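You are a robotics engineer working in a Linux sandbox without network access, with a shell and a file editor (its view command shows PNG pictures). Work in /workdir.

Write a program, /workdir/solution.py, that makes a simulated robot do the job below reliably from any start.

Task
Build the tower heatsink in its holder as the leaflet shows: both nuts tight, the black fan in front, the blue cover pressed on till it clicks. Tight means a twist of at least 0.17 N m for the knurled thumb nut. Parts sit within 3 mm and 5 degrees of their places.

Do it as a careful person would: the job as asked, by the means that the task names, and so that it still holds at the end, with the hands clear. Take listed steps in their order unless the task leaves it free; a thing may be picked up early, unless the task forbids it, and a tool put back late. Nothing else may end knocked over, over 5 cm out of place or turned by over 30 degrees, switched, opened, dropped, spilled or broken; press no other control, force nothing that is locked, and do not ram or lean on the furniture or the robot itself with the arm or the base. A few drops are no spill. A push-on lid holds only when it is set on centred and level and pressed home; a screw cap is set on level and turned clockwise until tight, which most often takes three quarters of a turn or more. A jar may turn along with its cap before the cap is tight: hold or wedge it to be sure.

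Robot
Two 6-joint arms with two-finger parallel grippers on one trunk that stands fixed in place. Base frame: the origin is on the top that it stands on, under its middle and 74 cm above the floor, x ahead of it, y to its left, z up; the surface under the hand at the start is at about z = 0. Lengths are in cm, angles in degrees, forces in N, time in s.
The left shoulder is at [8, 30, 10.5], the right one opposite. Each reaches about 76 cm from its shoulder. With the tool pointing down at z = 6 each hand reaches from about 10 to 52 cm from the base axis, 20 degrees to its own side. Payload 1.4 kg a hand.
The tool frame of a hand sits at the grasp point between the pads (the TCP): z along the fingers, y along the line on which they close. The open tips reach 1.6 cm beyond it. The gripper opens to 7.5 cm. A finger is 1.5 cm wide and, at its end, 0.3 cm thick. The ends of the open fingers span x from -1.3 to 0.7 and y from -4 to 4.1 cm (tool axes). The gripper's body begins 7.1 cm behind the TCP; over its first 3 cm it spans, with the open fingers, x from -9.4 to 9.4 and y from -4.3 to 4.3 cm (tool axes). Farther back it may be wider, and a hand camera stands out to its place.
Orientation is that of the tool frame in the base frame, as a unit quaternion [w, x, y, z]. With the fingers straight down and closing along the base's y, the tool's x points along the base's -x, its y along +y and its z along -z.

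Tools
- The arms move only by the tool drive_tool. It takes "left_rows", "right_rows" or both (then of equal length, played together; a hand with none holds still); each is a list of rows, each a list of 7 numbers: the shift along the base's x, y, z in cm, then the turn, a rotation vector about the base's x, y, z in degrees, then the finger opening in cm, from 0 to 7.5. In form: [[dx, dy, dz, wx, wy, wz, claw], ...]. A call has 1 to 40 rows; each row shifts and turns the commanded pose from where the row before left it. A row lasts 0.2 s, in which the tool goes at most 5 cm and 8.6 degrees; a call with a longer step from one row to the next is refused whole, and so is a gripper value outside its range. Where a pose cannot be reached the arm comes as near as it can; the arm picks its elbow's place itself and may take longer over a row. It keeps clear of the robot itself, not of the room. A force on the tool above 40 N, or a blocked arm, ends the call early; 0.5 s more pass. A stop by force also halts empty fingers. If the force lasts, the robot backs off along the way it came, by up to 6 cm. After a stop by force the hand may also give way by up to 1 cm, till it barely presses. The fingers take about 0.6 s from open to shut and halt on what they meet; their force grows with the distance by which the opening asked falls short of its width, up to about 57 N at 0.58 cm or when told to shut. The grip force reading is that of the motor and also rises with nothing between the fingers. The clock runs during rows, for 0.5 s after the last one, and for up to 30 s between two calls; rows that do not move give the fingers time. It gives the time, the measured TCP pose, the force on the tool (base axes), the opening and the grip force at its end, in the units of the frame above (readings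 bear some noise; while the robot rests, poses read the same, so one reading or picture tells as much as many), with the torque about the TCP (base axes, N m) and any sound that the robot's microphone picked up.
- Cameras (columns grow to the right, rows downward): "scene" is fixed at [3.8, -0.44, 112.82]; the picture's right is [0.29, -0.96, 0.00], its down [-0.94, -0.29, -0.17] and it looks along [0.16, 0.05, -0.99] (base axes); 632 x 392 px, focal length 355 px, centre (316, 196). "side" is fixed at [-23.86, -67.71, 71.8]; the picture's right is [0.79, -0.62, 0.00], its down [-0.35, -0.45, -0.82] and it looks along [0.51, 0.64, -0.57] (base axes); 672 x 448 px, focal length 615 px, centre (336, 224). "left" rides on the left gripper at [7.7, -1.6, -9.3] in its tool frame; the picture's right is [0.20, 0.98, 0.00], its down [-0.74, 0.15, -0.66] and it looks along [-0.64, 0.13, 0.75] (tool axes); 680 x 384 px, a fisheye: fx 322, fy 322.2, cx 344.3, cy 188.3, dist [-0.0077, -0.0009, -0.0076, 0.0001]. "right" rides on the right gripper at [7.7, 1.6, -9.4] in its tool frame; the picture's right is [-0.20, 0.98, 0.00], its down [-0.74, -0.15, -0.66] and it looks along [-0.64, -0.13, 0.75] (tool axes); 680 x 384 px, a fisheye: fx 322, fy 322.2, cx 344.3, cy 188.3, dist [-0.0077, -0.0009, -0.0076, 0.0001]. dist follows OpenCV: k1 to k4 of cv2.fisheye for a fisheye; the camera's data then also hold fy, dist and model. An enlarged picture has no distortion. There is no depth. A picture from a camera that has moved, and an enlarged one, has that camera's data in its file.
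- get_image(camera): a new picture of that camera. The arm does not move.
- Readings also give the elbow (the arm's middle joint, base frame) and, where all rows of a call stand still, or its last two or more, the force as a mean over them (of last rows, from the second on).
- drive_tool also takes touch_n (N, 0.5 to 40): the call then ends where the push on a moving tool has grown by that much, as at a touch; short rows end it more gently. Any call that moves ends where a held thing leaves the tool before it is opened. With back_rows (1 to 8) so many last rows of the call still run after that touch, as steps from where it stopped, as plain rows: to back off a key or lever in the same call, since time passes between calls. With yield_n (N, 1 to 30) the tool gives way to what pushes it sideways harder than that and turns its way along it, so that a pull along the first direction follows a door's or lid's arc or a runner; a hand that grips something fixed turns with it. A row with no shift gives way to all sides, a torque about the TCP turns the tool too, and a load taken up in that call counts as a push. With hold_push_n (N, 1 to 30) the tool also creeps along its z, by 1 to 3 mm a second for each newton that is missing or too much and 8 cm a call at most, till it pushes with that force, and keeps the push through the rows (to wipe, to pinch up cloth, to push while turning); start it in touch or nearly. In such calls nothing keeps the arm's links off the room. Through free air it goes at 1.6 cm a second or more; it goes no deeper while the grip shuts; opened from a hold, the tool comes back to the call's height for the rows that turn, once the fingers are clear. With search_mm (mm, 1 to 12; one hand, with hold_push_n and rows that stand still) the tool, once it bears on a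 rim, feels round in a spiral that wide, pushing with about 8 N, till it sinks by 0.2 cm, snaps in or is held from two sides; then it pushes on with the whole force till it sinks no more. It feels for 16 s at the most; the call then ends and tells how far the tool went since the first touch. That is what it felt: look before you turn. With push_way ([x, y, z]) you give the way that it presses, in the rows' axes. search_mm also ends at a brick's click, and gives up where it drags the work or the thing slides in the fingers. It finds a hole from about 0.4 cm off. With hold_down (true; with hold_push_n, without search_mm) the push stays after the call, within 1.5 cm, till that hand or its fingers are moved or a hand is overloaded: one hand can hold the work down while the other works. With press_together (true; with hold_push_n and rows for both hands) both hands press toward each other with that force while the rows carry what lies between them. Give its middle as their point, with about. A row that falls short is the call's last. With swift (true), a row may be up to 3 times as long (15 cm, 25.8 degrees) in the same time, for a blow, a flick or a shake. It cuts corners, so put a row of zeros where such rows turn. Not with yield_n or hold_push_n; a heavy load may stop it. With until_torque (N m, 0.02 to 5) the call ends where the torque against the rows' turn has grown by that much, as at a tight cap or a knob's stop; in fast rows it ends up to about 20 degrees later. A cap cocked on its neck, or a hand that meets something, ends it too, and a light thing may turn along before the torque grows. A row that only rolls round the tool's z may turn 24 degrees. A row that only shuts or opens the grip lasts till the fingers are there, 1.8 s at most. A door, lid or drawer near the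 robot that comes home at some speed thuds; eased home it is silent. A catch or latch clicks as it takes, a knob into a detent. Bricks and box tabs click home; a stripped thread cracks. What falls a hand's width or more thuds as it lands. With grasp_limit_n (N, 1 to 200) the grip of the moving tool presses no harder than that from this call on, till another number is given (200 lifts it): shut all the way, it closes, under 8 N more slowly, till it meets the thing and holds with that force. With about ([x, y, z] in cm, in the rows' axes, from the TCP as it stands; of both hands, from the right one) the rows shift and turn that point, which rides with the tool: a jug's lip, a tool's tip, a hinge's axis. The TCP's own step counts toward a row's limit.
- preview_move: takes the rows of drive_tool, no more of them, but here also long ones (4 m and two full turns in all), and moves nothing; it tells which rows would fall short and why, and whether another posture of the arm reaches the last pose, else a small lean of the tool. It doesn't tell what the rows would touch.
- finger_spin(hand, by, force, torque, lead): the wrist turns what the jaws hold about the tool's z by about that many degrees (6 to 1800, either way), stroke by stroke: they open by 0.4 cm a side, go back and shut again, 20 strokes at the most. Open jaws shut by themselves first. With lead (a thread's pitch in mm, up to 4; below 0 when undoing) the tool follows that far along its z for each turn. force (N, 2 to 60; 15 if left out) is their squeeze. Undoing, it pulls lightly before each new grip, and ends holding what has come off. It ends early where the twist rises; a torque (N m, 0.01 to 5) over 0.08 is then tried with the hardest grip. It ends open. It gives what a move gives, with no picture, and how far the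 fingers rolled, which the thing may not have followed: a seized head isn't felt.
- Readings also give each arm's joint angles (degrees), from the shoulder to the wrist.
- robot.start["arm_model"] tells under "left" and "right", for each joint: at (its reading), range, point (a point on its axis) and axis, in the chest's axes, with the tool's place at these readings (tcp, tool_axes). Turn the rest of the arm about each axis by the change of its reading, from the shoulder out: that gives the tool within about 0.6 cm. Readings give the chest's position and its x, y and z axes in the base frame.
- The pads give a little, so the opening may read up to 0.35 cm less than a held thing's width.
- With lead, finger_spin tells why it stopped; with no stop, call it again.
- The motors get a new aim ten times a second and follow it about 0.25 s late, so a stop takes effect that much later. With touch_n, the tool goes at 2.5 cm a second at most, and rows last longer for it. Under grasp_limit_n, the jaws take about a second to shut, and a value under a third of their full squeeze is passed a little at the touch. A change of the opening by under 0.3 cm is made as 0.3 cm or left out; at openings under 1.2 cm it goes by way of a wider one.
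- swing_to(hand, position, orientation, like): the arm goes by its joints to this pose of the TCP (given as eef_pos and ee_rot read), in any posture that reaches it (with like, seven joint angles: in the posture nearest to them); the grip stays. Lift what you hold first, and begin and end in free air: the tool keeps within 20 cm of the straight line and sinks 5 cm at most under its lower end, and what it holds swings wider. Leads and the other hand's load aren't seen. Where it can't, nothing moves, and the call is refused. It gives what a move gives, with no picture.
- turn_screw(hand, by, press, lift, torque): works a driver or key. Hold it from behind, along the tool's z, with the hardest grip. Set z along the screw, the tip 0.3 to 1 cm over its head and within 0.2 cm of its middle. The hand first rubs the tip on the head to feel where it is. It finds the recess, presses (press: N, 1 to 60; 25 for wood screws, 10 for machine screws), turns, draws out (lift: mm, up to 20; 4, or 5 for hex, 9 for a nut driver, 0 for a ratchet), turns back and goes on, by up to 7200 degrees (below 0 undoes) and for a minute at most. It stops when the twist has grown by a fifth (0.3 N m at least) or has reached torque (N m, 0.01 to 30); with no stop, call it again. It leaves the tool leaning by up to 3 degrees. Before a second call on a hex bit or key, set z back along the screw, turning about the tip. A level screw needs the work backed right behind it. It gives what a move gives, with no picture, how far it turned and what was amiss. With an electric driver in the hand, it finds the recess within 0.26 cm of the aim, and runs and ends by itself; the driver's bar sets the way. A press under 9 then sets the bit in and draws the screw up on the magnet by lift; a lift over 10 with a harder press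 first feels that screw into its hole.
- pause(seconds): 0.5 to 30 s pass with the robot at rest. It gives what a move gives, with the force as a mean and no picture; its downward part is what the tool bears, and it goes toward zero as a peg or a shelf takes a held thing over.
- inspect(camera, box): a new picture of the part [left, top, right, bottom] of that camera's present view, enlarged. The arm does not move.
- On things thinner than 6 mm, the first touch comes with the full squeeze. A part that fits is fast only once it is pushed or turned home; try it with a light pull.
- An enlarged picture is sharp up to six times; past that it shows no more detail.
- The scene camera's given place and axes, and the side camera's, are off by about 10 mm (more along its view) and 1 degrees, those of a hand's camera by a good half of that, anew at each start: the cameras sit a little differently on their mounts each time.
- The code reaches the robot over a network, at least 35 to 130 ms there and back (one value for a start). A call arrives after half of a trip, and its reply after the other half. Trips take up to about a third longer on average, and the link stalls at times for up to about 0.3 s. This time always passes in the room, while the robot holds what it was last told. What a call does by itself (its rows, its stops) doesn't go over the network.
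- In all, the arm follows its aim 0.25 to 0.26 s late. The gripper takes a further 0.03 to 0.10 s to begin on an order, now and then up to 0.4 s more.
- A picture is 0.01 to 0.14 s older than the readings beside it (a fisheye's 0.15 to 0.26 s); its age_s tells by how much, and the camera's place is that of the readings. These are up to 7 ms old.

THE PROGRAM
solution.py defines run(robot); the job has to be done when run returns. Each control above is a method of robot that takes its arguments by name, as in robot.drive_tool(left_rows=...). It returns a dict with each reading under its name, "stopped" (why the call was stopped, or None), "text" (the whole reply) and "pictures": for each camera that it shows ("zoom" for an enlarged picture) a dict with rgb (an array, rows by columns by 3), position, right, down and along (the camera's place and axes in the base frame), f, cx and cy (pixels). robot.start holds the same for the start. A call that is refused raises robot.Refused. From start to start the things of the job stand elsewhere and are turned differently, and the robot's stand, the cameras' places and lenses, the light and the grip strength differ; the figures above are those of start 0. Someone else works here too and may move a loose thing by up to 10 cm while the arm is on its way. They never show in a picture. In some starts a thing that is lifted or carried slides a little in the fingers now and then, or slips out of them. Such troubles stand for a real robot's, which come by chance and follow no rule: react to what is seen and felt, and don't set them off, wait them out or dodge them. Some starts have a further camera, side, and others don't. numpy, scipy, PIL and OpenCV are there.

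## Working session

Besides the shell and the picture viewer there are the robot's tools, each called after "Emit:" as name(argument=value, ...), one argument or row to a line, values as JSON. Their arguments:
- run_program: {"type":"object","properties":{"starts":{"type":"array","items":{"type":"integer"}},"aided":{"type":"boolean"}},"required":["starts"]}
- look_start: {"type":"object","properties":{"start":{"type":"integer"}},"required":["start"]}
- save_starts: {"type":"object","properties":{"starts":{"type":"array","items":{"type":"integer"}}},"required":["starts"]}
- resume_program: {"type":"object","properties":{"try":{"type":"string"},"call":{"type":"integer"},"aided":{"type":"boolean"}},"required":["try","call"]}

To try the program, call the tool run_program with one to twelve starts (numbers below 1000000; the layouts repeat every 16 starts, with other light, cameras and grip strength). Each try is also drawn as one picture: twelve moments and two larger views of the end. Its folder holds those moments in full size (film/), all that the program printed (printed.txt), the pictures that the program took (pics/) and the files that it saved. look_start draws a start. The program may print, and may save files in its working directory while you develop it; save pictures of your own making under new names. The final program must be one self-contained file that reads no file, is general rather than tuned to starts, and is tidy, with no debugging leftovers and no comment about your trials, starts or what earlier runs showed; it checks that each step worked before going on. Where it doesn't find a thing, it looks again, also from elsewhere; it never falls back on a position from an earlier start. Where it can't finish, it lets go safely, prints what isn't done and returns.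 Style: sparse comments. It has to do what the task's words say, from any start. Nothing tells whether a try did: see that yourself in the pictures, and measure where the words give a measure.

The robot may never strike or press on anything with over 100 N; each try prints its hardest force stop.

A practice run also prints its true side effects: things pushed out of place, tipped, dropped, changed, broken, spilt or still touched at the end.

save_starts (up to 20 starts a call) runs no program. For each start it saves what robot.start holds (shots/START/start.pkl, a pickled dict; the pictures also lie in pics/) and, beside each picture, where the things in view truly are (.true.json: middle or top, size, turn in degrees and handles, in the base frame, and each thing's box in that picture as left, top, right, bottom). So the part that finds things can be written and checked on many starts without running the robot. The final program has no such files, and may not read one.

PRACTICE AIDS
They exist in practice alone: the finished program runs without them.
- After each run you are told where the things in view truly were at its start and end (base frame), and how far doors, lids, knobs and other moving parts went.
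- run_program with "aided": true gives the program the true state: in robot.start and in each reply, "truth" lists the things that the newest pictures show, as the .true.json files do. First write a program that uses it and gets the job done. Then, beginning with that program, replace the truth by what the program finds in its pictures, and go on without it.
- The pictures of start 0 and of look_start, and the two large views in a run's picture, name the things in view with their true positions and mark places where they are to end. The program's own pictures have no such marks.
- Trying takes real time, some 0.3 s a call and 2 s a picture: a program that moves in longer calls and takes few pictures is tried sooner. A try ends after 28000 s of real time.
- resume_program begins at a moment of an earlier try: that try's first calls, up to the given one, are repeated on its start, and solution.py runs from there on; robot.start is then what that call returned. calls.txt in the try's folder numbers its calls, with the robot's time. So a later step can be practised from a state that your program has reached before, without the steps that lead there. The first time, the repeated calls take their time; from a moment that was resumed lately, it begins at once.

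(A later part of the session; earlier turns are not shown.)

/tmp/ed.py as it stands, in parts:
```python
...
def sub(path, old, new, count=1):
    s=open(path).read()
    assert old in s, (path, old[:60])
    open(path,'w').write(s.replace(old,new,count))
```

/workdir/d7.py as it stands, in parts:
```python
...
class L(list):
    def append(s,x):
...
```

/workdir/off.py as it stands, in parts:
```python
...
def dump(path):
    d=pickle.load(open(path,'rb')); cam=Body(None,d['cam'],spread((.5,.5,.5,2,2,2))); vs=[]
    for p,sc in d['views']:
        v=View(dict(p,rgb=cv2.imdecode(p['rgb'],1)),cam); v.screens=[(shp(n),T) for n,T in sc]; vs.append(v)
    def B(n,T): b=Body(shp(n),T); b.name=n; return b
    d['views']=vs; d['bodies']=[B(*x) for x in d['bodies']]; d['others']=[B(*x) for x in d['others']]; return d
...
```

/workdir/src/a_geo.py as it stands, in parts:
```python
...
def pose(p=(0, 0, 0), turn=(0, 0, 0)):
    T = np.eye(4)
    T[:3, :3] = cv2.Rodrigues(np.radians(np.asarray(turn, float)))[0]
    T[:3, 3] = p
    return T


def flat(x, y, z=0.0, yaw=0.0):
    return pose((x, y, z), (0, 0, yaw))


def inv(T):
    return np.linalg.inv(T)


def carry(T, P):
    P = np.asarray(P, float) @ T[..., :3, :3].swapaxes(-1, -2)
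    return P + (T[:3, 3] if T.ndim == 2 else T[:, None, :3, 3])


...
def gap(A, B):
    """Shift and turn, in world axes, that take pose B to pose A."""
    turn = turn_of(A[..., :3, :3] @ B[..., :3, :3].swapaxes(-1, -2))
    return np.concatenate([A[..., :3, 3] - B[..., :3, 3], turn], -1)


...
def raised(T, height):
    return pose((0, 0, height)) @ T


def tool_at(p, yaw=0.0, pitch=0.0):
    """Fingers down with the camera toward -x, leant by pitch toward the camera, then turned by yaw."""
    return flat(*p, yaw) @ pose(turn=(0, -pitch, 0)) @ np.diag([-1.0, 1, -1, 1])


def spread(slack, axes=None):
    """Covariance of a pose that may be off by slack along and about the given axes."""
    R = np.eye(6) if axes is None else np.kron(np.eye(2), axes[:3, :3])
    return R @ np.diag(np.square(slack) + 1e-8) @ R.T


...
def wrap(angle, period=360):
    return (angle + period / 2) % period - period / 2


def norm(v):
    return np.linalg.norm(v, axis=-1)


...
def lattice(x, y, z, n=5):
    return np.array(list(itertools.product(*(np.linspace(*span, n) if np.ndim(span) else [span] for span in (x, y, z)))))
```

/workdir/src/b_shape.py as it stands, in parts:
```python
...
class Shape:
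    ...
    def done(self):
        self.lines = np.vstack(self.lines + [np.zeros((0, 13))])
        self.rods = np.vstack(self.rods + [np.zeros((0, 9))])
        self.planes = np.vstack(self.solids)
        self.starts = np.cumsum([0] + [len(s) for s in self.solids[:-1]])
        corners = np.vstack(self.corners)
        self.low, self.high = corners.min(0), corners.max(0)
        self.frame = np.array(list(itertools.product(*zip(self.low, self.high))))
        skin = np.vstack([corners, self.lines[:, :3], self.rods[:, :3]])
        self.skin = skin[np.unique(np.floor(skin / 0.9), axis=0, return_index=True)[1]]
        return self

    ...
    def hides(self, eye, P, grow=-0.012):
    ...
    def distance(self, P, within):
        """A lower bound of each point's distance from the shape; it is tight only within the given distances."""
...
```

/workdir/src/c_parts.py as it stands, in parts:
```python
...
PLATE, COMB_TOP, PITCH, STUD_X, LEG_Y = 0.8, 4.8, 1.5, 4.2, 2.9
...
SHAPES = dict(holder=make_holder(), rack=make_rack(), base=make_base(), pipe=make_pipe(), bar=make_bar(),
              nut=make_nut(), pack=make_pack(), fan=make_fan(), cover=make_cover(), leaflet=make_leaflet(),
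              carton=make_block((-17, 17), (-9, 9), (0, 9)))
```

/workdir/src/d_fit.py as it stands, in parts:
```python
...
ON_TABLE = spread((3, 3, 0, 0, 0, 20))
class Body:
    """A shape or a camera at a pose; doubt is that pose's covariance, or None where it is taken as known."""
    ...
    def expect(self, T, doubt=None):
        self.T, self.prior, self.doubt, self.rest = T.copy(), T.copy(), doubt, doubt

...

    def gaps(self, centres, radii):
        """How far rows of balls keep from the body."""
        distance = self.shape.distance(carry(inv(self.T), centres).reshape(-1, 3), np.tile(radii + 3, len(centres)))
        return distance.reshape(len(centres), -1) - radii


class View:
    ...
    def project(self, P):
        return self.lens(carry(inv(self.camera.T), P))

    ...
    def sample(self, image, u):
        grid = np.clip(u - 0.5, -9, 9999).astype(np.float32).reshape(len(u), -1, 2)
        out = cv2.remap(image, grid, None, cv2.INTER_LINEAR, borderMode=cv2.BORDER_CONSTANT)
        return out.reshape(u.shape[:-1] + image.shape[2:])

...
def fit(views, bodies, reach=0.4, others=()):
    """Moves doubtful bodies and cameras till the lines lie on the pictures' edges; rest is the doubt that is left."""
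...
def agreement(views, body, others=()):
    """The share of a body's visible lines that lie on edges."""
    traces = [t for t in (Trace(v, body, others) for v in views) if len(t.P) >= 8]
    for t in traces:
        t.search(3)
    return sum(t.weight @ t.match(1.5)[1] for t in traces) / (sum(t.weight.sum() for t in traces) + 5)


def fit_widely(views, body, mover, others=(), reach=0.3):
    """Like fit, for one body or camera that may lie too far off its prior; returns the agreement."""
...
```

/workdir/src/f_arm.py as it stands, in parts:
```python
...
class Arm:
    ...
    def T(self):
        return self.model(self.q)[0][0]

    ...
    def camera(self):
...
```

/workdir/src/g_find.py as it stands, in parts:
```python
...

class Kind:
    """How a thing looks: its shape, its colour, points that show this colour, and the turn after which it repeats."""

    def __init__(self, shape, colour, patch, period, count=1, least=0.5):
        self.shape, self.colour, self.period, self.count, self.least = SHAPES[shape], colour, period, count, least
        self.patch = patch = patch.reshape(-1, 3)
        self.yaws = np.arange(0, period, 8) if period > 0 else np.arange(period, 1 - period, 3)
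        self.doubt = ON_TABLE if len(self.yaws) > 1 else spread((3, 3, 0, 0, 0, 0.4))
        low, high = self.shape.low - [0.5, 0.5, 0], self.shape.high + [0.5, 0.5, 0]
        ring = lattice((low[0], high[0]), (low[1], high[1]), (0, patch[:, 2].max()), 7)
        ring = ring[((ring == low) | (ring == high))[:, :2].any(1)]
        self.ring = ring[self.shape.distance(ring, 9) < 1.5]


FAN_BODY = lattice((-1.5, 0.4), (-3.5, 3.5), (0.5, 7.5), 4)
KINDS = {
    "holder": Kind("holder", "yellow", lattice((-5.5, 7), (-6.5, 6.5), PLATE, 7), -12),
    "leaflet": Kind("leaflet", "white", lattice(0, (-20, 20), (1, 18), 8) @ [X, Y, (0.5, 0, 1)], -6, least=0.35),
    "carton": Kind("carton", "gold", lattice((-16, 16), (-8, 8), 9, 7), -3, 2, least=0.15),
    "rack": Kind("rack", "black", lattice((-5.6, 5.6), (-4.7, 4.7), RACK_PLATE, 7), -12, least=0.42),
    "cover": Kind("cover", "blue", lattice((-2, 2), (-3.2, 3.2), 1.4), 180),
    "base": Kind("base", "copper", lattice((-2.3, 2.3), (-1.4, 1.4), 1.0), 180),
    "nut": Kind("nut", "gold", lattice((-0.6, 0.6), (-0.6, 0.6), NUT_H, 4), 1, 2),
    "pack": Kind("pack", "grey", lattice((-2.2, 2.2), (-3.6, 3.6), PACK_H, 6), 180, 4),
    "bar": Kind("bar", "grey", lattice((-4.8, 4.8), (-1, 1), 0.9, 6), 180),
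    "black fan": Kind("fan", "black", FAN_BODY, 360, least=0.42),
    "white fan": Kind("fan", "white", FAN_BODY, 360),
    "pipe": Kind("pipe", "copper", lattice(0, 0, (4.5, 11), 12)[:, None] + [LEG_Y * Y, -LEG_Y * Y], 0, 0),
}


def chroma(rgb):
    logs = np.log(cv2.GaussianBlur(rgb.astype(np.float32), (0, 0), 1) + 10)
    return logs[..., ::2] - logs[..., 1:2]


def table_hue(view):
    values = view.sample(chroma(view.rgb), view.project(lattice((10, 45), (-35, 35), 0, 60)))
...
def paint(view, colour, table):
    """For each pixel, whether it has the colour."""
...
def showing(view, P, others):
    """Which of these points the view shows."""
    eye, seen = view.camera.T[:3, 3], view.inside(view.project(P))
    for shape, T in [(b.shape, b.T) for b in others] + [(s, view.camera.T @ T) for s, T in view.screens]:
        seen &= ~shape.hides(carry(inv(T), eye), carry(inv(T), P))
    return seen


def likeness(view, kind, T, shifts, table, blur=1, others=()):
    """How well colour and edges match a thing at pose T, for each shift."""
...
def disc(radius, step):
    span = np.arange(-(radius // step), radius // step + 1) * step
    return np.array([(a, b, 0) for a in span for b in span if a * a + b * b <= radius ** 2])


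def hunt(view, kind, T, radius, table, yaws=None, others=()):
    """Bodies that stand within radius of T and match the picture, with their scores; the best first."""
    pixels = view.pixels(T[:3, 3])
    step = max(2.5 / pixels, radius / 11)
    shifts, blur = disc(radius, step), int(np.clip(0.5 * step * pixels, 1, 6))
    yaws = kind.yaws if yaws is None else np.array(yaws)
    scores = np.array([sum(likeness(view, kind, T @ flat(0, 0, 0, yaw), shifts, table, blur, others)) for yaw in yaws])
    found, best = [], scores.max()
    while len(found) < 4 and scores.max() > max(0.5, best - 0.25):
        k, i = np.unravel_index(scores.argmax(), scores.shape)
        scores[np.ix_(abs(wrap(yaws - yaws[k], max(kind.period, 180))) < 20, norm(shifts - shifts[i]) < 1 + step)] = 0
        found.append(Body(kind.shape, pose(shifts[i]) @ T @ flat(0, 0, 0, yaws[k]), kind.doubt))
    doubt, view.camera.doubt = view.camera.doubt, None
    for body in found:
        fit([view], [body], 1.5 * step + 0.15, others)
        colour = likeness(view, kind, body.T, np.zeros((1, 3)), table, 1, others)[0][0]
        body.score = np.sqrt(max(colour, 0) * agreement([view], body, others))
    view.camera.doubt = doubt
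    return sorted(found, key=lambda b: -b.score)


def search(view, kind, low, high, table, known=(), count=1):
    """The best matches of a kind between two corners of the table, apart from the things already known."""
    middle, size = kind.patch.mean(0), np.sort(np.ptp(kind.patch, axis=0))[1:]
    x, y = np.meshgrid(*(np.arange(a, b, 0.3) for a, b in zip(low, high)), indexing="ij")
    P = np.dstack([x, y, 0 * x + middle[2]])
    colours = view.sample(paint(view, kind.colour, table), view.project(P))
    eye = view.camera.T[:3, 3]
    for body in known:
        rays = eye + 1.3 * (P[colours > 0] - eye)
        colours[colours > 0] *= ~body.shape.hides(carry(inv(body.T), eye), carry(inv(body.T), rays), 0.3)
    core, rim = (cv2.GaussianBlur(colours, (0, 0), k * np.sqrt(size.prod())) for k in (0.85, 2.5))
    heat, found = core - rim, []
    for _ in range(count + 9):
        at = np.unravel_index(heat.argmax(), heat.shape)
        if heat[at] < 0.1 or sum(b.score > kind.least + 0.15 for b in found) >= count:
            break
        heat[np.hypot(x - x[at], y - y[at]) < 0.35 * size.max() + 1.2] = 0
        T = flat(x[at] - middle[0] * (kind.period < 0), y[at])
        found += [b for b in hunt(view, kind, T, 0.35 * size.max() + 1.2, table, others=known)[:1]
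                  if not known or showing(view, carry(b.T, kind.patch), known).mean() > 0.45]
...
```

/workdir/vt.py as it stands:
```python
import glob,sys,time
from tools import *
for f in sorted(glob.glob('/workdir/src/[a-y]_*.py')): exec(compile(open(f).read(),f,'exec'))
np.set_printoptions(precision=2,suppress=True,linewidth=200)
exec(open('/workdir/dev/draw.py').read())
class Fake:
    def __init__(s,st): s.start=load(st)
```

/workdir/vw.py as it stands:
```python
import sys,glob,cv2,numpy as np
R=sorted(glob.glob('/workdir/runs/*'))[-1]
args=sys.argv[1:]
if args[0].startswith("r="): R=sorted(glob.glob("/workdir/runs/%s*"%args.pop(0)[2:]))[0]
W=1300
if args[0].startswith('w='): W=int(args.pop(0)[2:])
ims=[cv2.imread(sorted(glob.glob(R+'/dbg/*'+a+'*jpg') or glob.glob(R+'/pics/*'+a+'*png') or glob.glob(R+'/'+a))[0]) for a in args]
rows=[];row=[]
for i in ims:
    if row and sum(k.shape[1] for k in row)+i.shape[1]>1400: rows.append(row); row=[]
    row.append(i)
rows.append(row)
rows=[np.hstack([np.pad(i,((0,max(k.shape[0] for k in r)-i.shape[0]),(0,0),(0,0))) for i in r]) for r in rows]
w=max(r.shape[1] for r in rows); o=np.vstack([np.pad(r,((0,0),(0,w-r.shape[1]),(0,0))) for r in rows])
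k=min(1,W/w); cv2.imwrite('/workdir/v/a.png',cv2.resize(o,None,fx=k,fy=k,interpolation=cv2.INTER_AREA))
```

View /workdir/v/a.png

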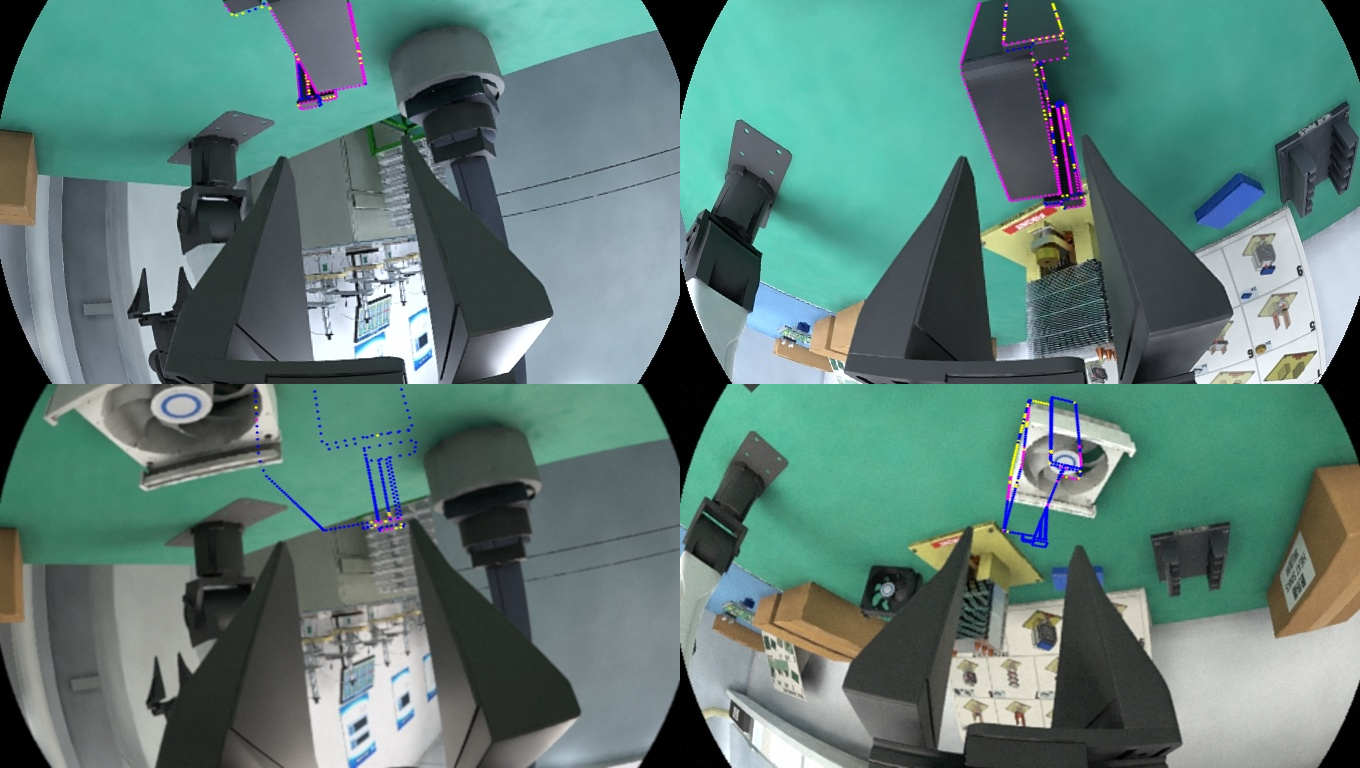

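```bash
cd /workdir; python3 vw.py r=040_start0 0078_seated 0064_fix; f(){ awk -v a=$2 -v b=$3 '/^[0-9]/{n=$1} n>=a && n<=b' runs/$1/moves.txt | sed 's/  */ /g; s/\[ /[/g; s/ \]/]/g; s/\b0\./\./g' | cut -c1-${W:-170}; }; f 040_start0 65 77; cat off.py | head -60
```

```text
65 drive t129 l n3 d[.02 .06 .24 -.31 -.21 .27] c0.00 -> p[32.16 -4.57 4.02] F[.89 -1.31 -2.08] M[.04 .02 .] o5.14 g57 
66 drive t131 l n5 d[-. -. -.5 . -. .] c0.00 -> p[32.07 -4.5 3.63] F[1.19 -.87 -1.15] M[.05 .02 -.01] o5.14 g58 
67 drive t132 l n5 d[.02 -.11 .62 -.44 -.14 .1] c0.00 -> p[32.19 -4.76 4.13] F[.45 .05 -2.33] M[. -.03 .] o5.14 g57 
68 drive t134 l n5 d[-. -. -.5 . -. .] c0.00 -> p[32.15 -4.6 3.81] F[.88 -.9 -.58] M[.04 -.01 -.01] o5.14 g57 
69 drive t136 l n4 d[-.04 -.04 .49 -.1 .04 -.18] c0.00 -> p[32.14 -4.73 4.06] F[.16 -.42 -2.18] M[.02 -.06 .02] o5.14 g57 
70 drive t137 l n5 d[-. -. -.5 . -. .] c0.00 -> p[32.09 -4.71 3.76] F[1.3 -1.31 -1.65] M[.03 .01 -.02] o5.14 g57 
71 drive t139 l n7 d[-.01 -. -.7 . -. .] c0.00 -> p[32.09 -4.67 3.39] F[.91 .13 5.18] M[-.02 .09 -.03] o5.14 g57 
# feed [. . .07] [.01 -.02 -.2 -.36 -.09 .17] [.91 .13 5.18]
72 drive t140 l n3 d[-.01 .02 -. . . -.] c0.00 -> p[32.09 -4.67 3.39] F[.51 .13 4.98] M[-.04 .08 -.05] o5.14 g57 
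# feed [-.01 .02 .07] [.01 -.02 -.2 -.36 -.09 .17] [.51 .13 4.98]
73 drive t142 l n3 d[-.06 .07 -. . . .] c0.00 -> p[32.05 -4.67 3.36] F[1.39 .35 5.31] M[-.08 .1 -.06] o5.14 g57 
# feed [-.07 .08 .07] [-.02 -.03 -.22 -.6 -.36 .15] [1.39 .35 5.31]
74 drive t143 l n4 d[.07 -.09 -.47 -. -. .] c0.00 {'touch_n': 8} -> p[32.06 -4.69 3.16] F[-.7 2.59 7.54] M[-.1 .14 -.04] o5.14 g57 
# lower False [-.02 -.04 .14 -.52 -.1 .17] [-.7 2.59 7.54]
75 drive t144 l n2 d[. . . . . .] c5.90 -> p[32.05 -4.75 3.11] F[-.52 1.64 5.57] M[.09 .15 -.01] o5.94 g0 
76 drive t146 l n7 d[-.01 -.03 3.88 -.87 -.1 .19] c5.90 -> p[32.26 -5.02 6.51] F[.07 .03 -.95] M[-.01 -.03 -.01] o5.94 g0 
# seated base .35 [.04 .12 .2 -.27 .47 -.23] TRUE [. -.1 2.6] yaw 91.0 tilt 9 | mine [.05 .13 2.55] 89.8 .5
# CHECKPOINT step01 t=146 real=170 cpu=31 rss=327
exec(open("/workdir/vt.py").read())
import os
os.makedirs('/tmp/off',exist_ok=True); _d=os.getcwd(); os.chdir('/tmp/off'); exec(open('/workdir/dev/base.py').read()); os.chdir(_d)
class FR:
    start=None; Refused=Exception
def note(*a): print(*['%.2f'%x if isinstance(x,(float,np.floating)) else x for x in a])
G=builtins.G; G['note']=note
def ck(run,label):
    import glob
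    return restore(FR(),glob.glob('/workdir/runs/%s/ck_%s.pkl'%('%03d_*'%run if isinstance(run,int) else run,label))[0])
def why(a,q,opening=None):
    P,r=a.balls(np.atleast_2d(q),opening); out=[]
    for b in a.obstacles():
        d=b.shape.distance(carry(inv(b.T),P[0]),r+3)-r
        if d.min()<3: out.append((getattr(b,'name','wall'),round(d.min(),2),int(d.argmin())-len(r),P[0][d.argmin()],r[d.argmin()]))
    return out
def shp(n): return SHAPES[n] if isinstance(n,str) else make_fingers(n)
def dump(path):
    d=pickle.load(open(path,'rb')); cam=Body(None,d['cam'],spread((.5,.5,.5,2,2,2))); vs=[]
    for p,sc in d['views']:
        v=View(dict(p,rgb=cv2.imdecode(p['rgb'],1)),cam); v.screens=[(shp(n),T) for n,T in sc]; vs.append(v)
    def B(n,T): b=Body(shp(n),T); b.name=n; return b
    d['views']=vs; d['bodies']=[B(*x) for x in d['bodies']]; d['others']=[B(*x) for x in d['others']]; return d
def pfit(make,p,free,cases,reach=(6,4,3,2.5,2.5),sig=.3):
    """cases: (views, body, others, mover); make(p)->Shape"""
    p=dict(p); p0=dict(p)
    for r in reach:
        S=make(p); D={k:make({**p,k:p[k]+.004}) for k in free}
        H=np.eye(len(free))/sig**2; g=np.array([(p0[k]-p[k])/sig**2 for k in free]); sc=[]
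        for views,body,others,mover in cases:
            body.shape=S; fit(views,[body],r*.02,others); sc.append(agreement(views,body,others))
            Js=[];ws=[];ms=[]
            for v in views:
                t=Trace(v,body,others)
                if len(t.P)<8: continue
                t.search(r); m,w=t.match(r*.5); sl=t.slopes(); eye=carry(inv(body.T),v.camera.T[:3,3]); cols=[]
                for k in free:
                    P=D[k].edges(eye)[0]
                    if len(P)!=len(S.edges(eye)[0]): print('count',k); cols.append(0*m); continue
                    d=(P[t.index]-t.P)/.004; d[norm(d)>5]=0; cols.append((sl*(d@body.T[:3,:3].T)).sum(1))
                Js.append(np.c_[np.array(cols).T,sl,np.radians(np.cross(t.world-body.T[:3,3],sl))]); ws.append(w*t.weight/r**2); ms.append(m)
            if not Js: continue
            J,w,m=np.vstack(Js),np.concatenate(ws),np.concatenate(ms); A=(J.T*w)@J; b=J.T@(w*m); n=len(free)
            K=A[:n,n:]@np.linalg.inv(A[n:,n:]+np.linalg.inv(spread((.5,.5,.5,2,2,2)))); H+=A[:n,:n]-K@A[n:,:n]; g+=b[:n]-K@b[n:]
        for k,s in zip(free,np.linalg.solve(H,g)): p[k]+=float(s)
    print('agree',np.round(sc,2)); print({k:'%.3f+-%.3f'%(p[k],s) for k,s in zip(free,np.sqrt(np.diag(np.linalg.inv(H))))}); return p
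```

View /workdir/v/a.png

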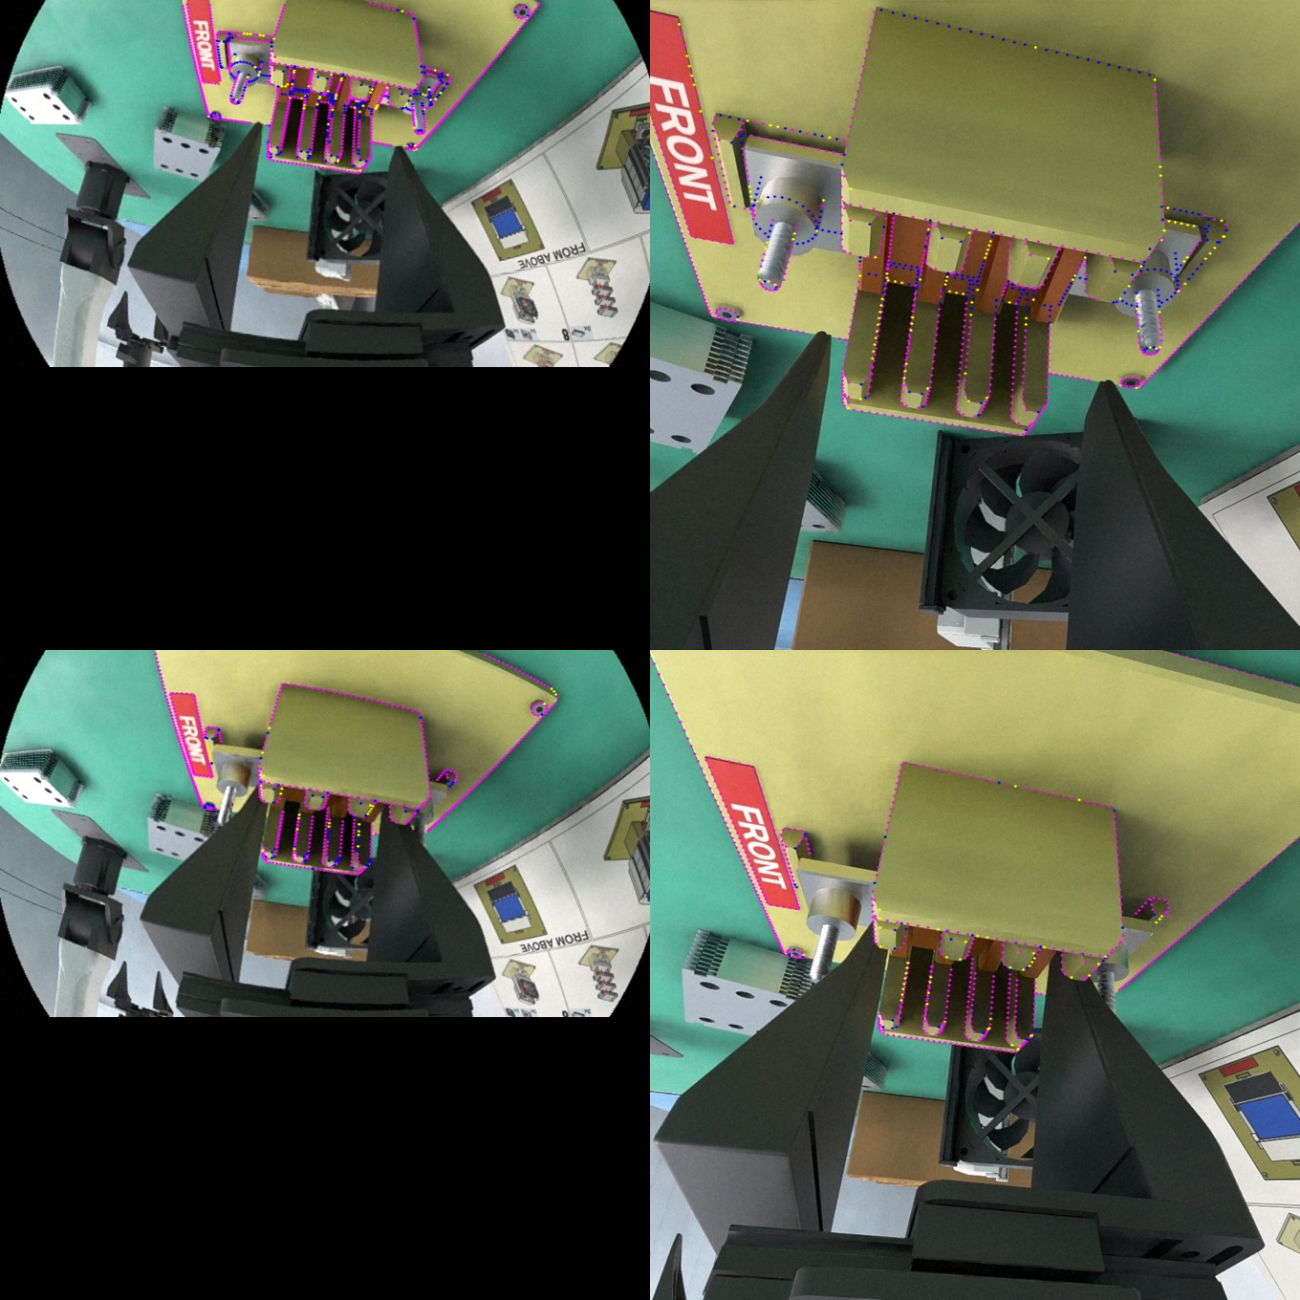

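```bash
cd /workdir; cat > d9.py <<'EOF'
exec(open('/workdir/off.py').read())
import glob,sys
for run in sys.argv[1:]:
  for p in sorted(glob.glob('/workdir/runs/%s/dbg/*_seated.pkl'%run)):
    d=dump(p); vs=d['views']; body=d['bodies'][-1]; built=d['bodies'][:-1]
    vs[0].camera.doubt=None
    near=agreement(vs,body,built); T=body.T.copy()
    body.expect(raised(T,0.3), spread((0.3,0.3,0.5,5,5,4)))
    far=fit_widely(vs,body,body,built)
    print(p[14:24],p[-15:-11],body.name,'%.2f %.2f'%(near,far),gap(body.T,T), '<<<' if far>near+.04 else '')
EOF
python3 d9.py 040_start0 040_start1 040_start5 > /tmp/a.txt & python3 d9.py 040_start3 040_start4 039_start2 039_start6 > /tmp/b.txt; wait; cat /tmp/a.txt /tmp/b.txt | sed 's/  */ /g' | awk '{print}' | grep -E "base|<<<|pipe 0\.[0-4]"; cat /tmp/a.txt /tmp/b.txt | awk '{a[$3]=a[$3]" "$4} END{for(k in a)print k,a[k]}'
```

```text
040_start0 0078 base 0.34 0.59 [ 0. -0.4 0.11 -9.34 -0.18 0.41] <<<
040_start0 0159 pipe 0.26 0.73 [ 0.04 -0.24 0.32 -3.72 0.85 0.86] <<<
040_start0 0162 pipe 0.21 0.74 [ 0.08 -0.36 0.3 -5.27 -0.59 0.17] <<<
040_start0 0337 pipe 0.22 0.73 [-0.02 -0.4 0.34 -5.25 -2.24 0.46] <<<
040_start0 0340 pipe 0.22 0.73 [ 0.07 -0.44 0.59 -6.09 -1.84 1.83] <<<
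040_start1 0094 base 0.61 0.61 [ 0. 0.01 0. 0.31 0.03 -0.05] 
040_start5 0090 base 0.57 0.57 [-0. -0. -0. -0.04 0. -0. ] 
040_start5 0757 cover 0.55 0.63 [ 0.08 0.22 -0.14 0.72 0.38 0.49] <<<
040_start3 0078 base 0.55 0.55 [ 0. -0. 0. -0.06 -0. 0.01] 
040_start4 0070 base 0.57 0.57 [ 0. -0. 0. -0.04 0. 0. ] 
040_start4 0167 pipe 0.47 0.60 [-0.24 -0.09 0.09 -0.02 -0.46 0.35] <<<
039_start2 0107 base 0.61 0.61 [-0. -0. -0. -0.05 0. -0. ] 
039_start6 0110 base 0.60 0.60 [ 0. -0. -0. -0.04 0.01 -0.01] 
fan  0.54 0.54 0.62 0.53 0.56 0.60 0.53 0.59 0.54
pipe  0.26 0.21 0.22 0.22 0.70 0.63 0.63 0.74 0.56 0.61 0.75 0.60 0.59 0.65 0.63 0.47 0.70 0.58 0.58 0.74 0.64 0.61
nut  0.53 0.53 0.48 0.51 0.48 0.41 0.52 0.51 0.44 0.50 0.51 0.50
base  0.34 0.61 0.57 0.55 0.57 0.61 0.60
pack  0.68 0.70 0.67 0.76 0.56 0.65 0.66 0.72 0.62 0.61 0.69 0.71 0.69 0.68 0.72 0.75 0.64 0.66 0.69 0.74 0.67 0.66 0.69 0.76
cover  0.75 0.55 0.64 0.60
bar  0.59 0.48 0.61 0.63 0.47 0.57
```

```bash
cd /workdir; cp -r src old/src_1400; cat > /tmp/e2.py <<'EOF'
exec(open('/workdir/ed.py').read())
# ---- geometry
sub('src/a_geo.py','''def tool_at(''','''def swivelled(T, point, turn):
    return pose(point, turn) @ pose(-np.asarray(point)) @ T


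def tool_at(''')
sub('src/b_shape.py','''        corners = np.vstack(self.corners)
        self.low, self.high = corners.min(0), corners.max(0)
''','''        self.corners = np.vstack(self.corners)
        self.low, self.high = self.corners.min(0), self.corners.max(0)
''')
sub('src/b_shape.py','''np.vstack([corners, self.lines''','''np.vstack([self.corners, self.lines''')
sub('src/d_fit.py','''    def gaps(self''','''    def middle(self):
        return self.corners().mean(0)

    def gaps(self''')
# ---- kinds
s=open('src/g_find.py').read()
a=s.index('class Kind:'); b=s.index('FAN_BODY')
s=s[:a]+'''class Kind:
    """How a thing looks: its shape, its colour, points that show this colour, and the turn after which it repeats."""

    def __init__(self, shape, colour, patch, period, count=1, least=0.5):
        self.shape, self.colour, self.count, self.least = SHAPES[shape], colour, count, least
        self.lay(np.eye(4), patch.reshape(-1, 3), period)

    def lay(self, rest, patch, period):
        self.rest, self.patch, self.period = rest, patch, period
        self.yaws = np.arange(0, period, 8) if period > 0 else np.arange(period, 1 - period, 3)
        self.doubt = ON_TABLE if len(self.yaws) > 1 else spread((3, 3, 0, 0, 0, 0.4))
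        corners = carry(rest, self.shape.corners)
        low, high = corners.min(0) - 0.5, corners.max(0) + 0.5
        ring = lattice((low[0], high[0]), (low[1], high[1]), (0, carry(rest, patch)[:, 2].max()), 7)
        ring = carry(inv(rest), ring[((ring == low) | (ring == high))[:, :2].any(1)])
        self.ring = ring[self.shape.distance(ring, 9) < 1.5]

    def fallen(self, turn):
        other, corners = copy.copy(self), carry(pose(turn=turn), self.shape.corners)
        shift = -np.r_[(corners.min(0) + corners.max(0))[:2] / 2, corners[:, 2].min()]
        other.lay(pose(shift, turn), self.patch - 0.4 * Z, 360)
        return other


'''+s[b:]
s=s.replace('''[LEG_Y * Y, -LEG_Y * Y], 0, 0),
}
''','''[LEG_Y * Y, -LEG_Y * Y], 0, 0),
}
ON_SIDE, ON_BACK, ON_FRONT, ON_HEAD = (90, 0, 0), (0, 90, 0), (0, -90, 0), (180, 0, 0)
FALLS = {"base": (ON_SIDE, (129, 0, 0)), "pipe": (ON_BACK,), "bar": (ON_SIDE, ON_HEAD), "nut": (ON_SIDE, ON_HEAD),
         "pack": (ON_SIDE, ON_BACK), "cover": (ON_SIDE, ON_BACK, ON_HEAD),
         "black fan": (ON_FRONT, ON_BACK, ON_HEAD), "white fan": (ON_FRONT, ON_BACK, ON_HEAD)}
# The ways in which a part can rest on the table; the further back, the more it takes to stand it up.
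RESTS = {name: [KINDS[name]] * (name != "pipe") + [KINDS[name].fallen(turn) for turn in turns]
         for name, turns in FALLS.items()}
''')
a=s.index('def hunt(')
s=s[:a]+'''def hunt(view, kind, T, radius, table, yaws=None, others=()):
    """Bodies that stand within radius of T and match the picture, with their scores; the best first."""
    middle = (T @ inv(kind.rest))[:3, 3]
    pixels = view.pixels(middle)
    step = max(2.5 / pixels, radius / 11)
    shifts, blur = disc(radius, step), int(np.clip(0.5 * step * pixels, 1, 6))
    yaws = kind.yaws if yaws is None else np.array(yaws)
    poses = [swivelled(T, middle, yaw * Z) for yaw in yaws]
    scores = np.array([sum(likeness(view, kind, turned, shifts, table, blur, others)) for turned in poses])
    found, best = [], scores.max()
    while len(found) < 4 and scores.max() > max(0.5, best - 0.25):
        k, i = np.unravel_index(scores.argmax(), scores.shape)
        scores[np.ix_(abs(wrap(yaws - yaws[k], max(kind.period, 180))) < 20, norm(shifts - shifts[i]) < 1 + step)] = 0
        found.append(Body(kind.shape, pose(shifts[i]) @ poses[k], kind.doubt))
    doubt, view.camera.doubt = view.camera.doubt, None
    for body in found:
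        fit([view], [body], 1.5 * step + 0.15, others)
        body.kind = kind
        body.score = rating([view], body, table, others)
    view.camera.doubt = doubt
    return sorted(found, key=lambda b: -b.score)


def rating(views, body, table, others):
    colour = np.mean([likeness(view, body.kind, body.T, np.zeros((1, 3)), table, 1, others)[0][0] for view in views])
    return np.sqrt(max(colour, 0) * agreement(views, body, others))


def search(view, kinds, low, high, table, known=(), count=1, apart=0.8):
    """The best matches of a thing between two corners of the table, apart from the things already known."""
    kind = kinds[0]
    middle, size = carry(kind.rest, kind.patch.mean(0)), np.sort(np.ptp(kind.patch, axis=0))[1:]
    x, y = np.meshgrid(*(np.arange(a, b, 0.3) for a, b in zip(low, high)), indexing="ij")
    P = np.dstack([x, y, 0 * x + middle[2]])
    colours = view.sample(paint(view, kind.colour, table), view.project(P))
    eye = view.camera.T[:3, 3]
    for body in known:
        rays = eye + 1.3 * (P[colours > 0] - eye)
        colours[colours > 0] *= ~body.shape.hides(carry(inv(body.T), eye), carry(inv(body.T), rays), 0.3)
    core, rim = (cv2.GaussianBlur(colours, (0, 0), k * np.sqrt(size.prod())) for k in (0.85, 2.5))
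    heat, found, radius = core - rim, [], 0.35 * size.max() + 1.2
    for _ in range(count + 9):
        at = np.unravel_index(heat.argmax(), heat.shape)
        if heat[at] < (0.1 if kind.count else 0.04) or sum(b.score > kind.least + 0.15 for b in found) >= count:
            break
        heat[np.hypot(x - x[at], y - y[at]) < radius] = 0
        T = flat(x[at] - middle[0] * (kind.period < 0), y[at])
        found += [b for k in kinds for b in hunt(view, k, T @ k.rest, radius, table, others=known)[:1]
                  if not known or showing(view, carry(b.T, k.patch), known).mean() > 0.45]
        found.sort(key=lambda b: -b.score)
        found = [b for k, b in enumerate(found) if not any(overlap(b, c, apart) for c in [*found[:k], *known])]
    return [b for b in found[:count] if b.score > kind.least]


def overlap(a, b, share=0.8):
    """Whether one body's inner share reaches into the other body."""
    return any((p.shape.distance(carry(inv(p.T) @ q.T, share * q.shape.skin + [0, 0, 0.05]), 1) < 0).any()
               for p, q in ((a, b), (b, a)))
'''
open('src/g_find.py','w').write(s)
EOF
python3 /tmp/e2.py; cat ed.py; grep -n "search(\|\.corners" src/*.py dev/*.py dry.py | grep -v "def "; cat dry.py | head -80
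```

```text
import re
def sub(path, old, new, count=1):
    s=open(path).read()
    assert old in s, (path, old[:60])
    open(path,'w').write(s.replace(old,new,count))
src/b_shape.py:8:        self.solids, self.lines, self.rods, self.corners = [], [], [], []
src/b_shape.py:43:        self.corners.append(corners[(corners @ A.T < d + 1e-6).all(1)])
src/b_shape.py:92:        self.corners = np.vstack(self.corners)
src/b_shape.py:93:        self.low, self.high = self.corners.min(0), self.corners.max(0)
src/b_shape.py:95:        skin = np.vstack([self.corners, self.lines[:, :3], self.rods[:, :3]])
src/d_fit.py:20:        return self.corners().mean(0)
src/d_fit.py:144:            t.search(t.reach)
src/d_fit.py:170:        t.search(3)
src/g_find.py:19:        corners = carry(rest, self.shape.corners)
src/g_find.py:26:        other, corners = copy.copy(self), carry(pose(turn=turn), self.shape.corners)
src/h_bench.py:76:            for body in search(view, kind, *BENCH, self.table, self.things, kind.count) if kind.count else ():
src/h_bench.py:162:            found += search(view, kind, low, high, self.table, known)
src/i_hands.py:311:        arm.zoom(views, body.corners())
dev/draw.py:7:        t.search(3); m,w=t.match(1.5); U.append(t.u)
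exec(open('/workdir/off.py').read())
import json
LAY=pickle.load(open('/workdir/layouts.pkl','rb'))
START=pickle.load(open('/workdir/shots/0/start.pkl','rb'))
class Rob:
    start=START; Refused=KeyError
NM={'copper base block':'base','clamp bar':'bar','fin pack':'pack','slide-on fan':'fan','knurled thumb nut':'nut','top cover':'cover'}
OUT=[]; VERB=False
def note(*a):
    if a[0] in('TROUBLE','GAVE UP','rrt','relay','spans','watchers') or VERB: OUT.append(' '.join('%.2f'%x if isinstance(x,(float,np.floating)) else str(x) for x in a))
G['note']=note; G['keep']=G['snap']=lambda *a:None; G['truly']=lambda *a:''
def follow(s,q,claws=None,**o):
    q=np.array(q); j=s.job; T=s.chain.forward(np.vstack([s.aim,q]))[0]; d=gap(T[1:],T[:-1])
    if norm(d[:,:3]).max()>5 or norm(d[:,3:]).max()>8.6: OUT.append('ROW TOO LONG %.1f %.1f'%(norm(d[:,:3]).max(),norm(d[:,3:]).max()))
    if s.chain.room(q).min()<0: OUT.append('LIMIT %s %.1f'%(j.doing,s.chain.room(q).min()))
    P=np.vstack([s.between(a,b,.5) for a,b in zip([s.aim,*q],q)]); j.rows+=len(q)+4
    caller=[f.function for f in __import__('inspect').stack()[1:5]]
    free='travel' in caller
    held=s.held
    if not free: s.held=None
    c=s.clearance(P,None if claws is None else 3.0,spare=[] if free else [j.top,held,j.target]+[j.holder]*(j.doing=='base')+[b for b in j.built[1:] if b.name in('base','bar')]); s.held=held
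    if c.min()<0.15:
        s.held=held if free else None
        OUT.append('TIGHT %s %s %.2f %s'%(j.doing,'/'.join(caller[:3]),c.min(),[(n,float(d),k) for n,d,k,*_ in why(s,P[c.argmin()]) if d<.3 and k<-2][:3])); s.held=held
    s.q=s.aim=q[-1]
def jaws(s,o,**k): s.claw=o; s.opening=o if o else s.job.width
Arm.follow=follow; Arm.jaws=jaws
class Dry(Job):
    rows=0; doing=''; target=None; width=0
    def prepare(s):
        for a in s.arms: a.job=s; a.q=a.aim=PARKED; a.errors[:6]=s.rng.normal(size=6)*[1,.7,.7,2,2,2]; a.errors[9:11]=s.rng.normal(size=2)*.8
        H=s.H; s.holder=Body(SHAPES['holder'],flat(*H,0,0)); s.holder.name='holder'; s.built.append(s.holder)
        back=flat(H[0],0)
        s.walls += [Body(make_block(x, (-90, 90), z), back) for x, z in (((34.5, 60), (0, 90)), ((19, 60), (39, 90)))]
        s.add('rack',Body(SHAPES['rack'],flat(H[0]+7.4,H[1]+29)))
        for x in (-4,0,4): s.add('pipe',Body(SHAPES['pipe'],flat(H[0]+7.4+x,H[1]+29,.7)))
        for y in (54,-49): s.add('carton',Body(SHAPES['carton'],flat(H[0]+11,H[1]+y)))
        s.add('leaflet',Body(SHAPES['leaflet'],flat(H[0]+s.leaf[0],H[1]+s.leaf[1])))
        for n,T in s.parts: s.add(n,Body(KINDS[n].shape,T))
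    def study(s,*a): return True
    def check_grip(s,*a): pass
    def sight(s,*a): return 1
    watch=sight
    def seated(s,*a): return True
    def take(s,arm,body,g):
        s.width=g.width; s.target=body; return Job.take(s,arm,body,g)
    def install(s,name,*a):
        s.doing=name; return Job.install(s,name,*a)
    def press_cover(s):
        s.right.snapped=True; s.target=s.built[-1]; Job.press_cover(s)
Arm.look=lambda s:None
_f=Arm.follow
def f2(s,q,claws=None,**o):
    _f(s,q,claws,**o)
    if o.get('until_torque') or claws is not None or s.job.doing=='nut': s.torque=np.array([0,0,1.]) if claws is None or len(claws)==len(q) and claws[-2] else np.zeros(3)
    return 'stop' if o.get('until_torque') else None
Arm.follow=f2
def layout(k):
    th=LAY[k%16]; H=np.array([32,-5.5]) if [t for t in th if 'pipe' in t['name']][0]['centre'][1]>21 else np.array([37,-10.5])
    parts=[]; fans=['black fan','white fan']
    for t in th:
        n=NM.get(t['name'])
        if n: parts.append((fans.pop(0) if n=='fan' else n,flat(*t['centre'][:2],0,t['yaw']-90)))
    lf=[t for t in th if 'leaflet' in t['name']]
    leaf=(lf[0]['centre'][0]-9.6-H[0],lf[0]['centre'][1]-H[1]) if lf else {0:(16.6,2.3),2:(16.9,6.5),4:(16.2,4.1),5:(15.1,16.3)}.get(k%16,(15,1))
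    return H,parts,leaf
def scramble(k,rng):
    H,parts,leaf=layout(k); out=[]
    fixed=[Body(SHAPES['holder'],flat(*H)),Body(SHAPES['rack'],flat(H[0]+7.4,H[1]+29)),Body(SHAPES['leaflet'],flat(H[0]+leaf[0],H[1]+leaf[1])),Body(make_robot_stand(),np.eye(4))]+[Body(SHAPES['carton'],flat(H[0]+11,H[1]+y)) for y in (54,-49)]
    for i,(n,_) in enumerate(parts):
        for _ in range(999):
            H2,p2,_=layout(rng.integers(16))
            if H2[0]!=H[0]: continue
            T=[T for m,T in p2 if m==n]; T=T[rng.integers(len(T))]; T=flat(*(T[:2,3]+rng.normal(size=2)*1.5),0,rng.uniform(0,360))
            b=Body(KINDS[n].shape,T)
            if all(c.shape.distance(carry(inv(c.T)@T,b.shape.skin),3).min()>1.5 for c in fixed) and not(T[0,3]>H[0]+leaf[0]-2 and abs(T[1,3]-H[1]-leaf[1])<24): break
        fixed.append(b); out.append((n,T))
    return H,out,leaf
def dry(k):
    OUT.clear(); j=Dry(Rob()); j.rng=np.random.default_rng(k); j.H,j.parts,j.leaf=layout(k) if k<100 else scramble(k,j.rng); t=time.time()
```

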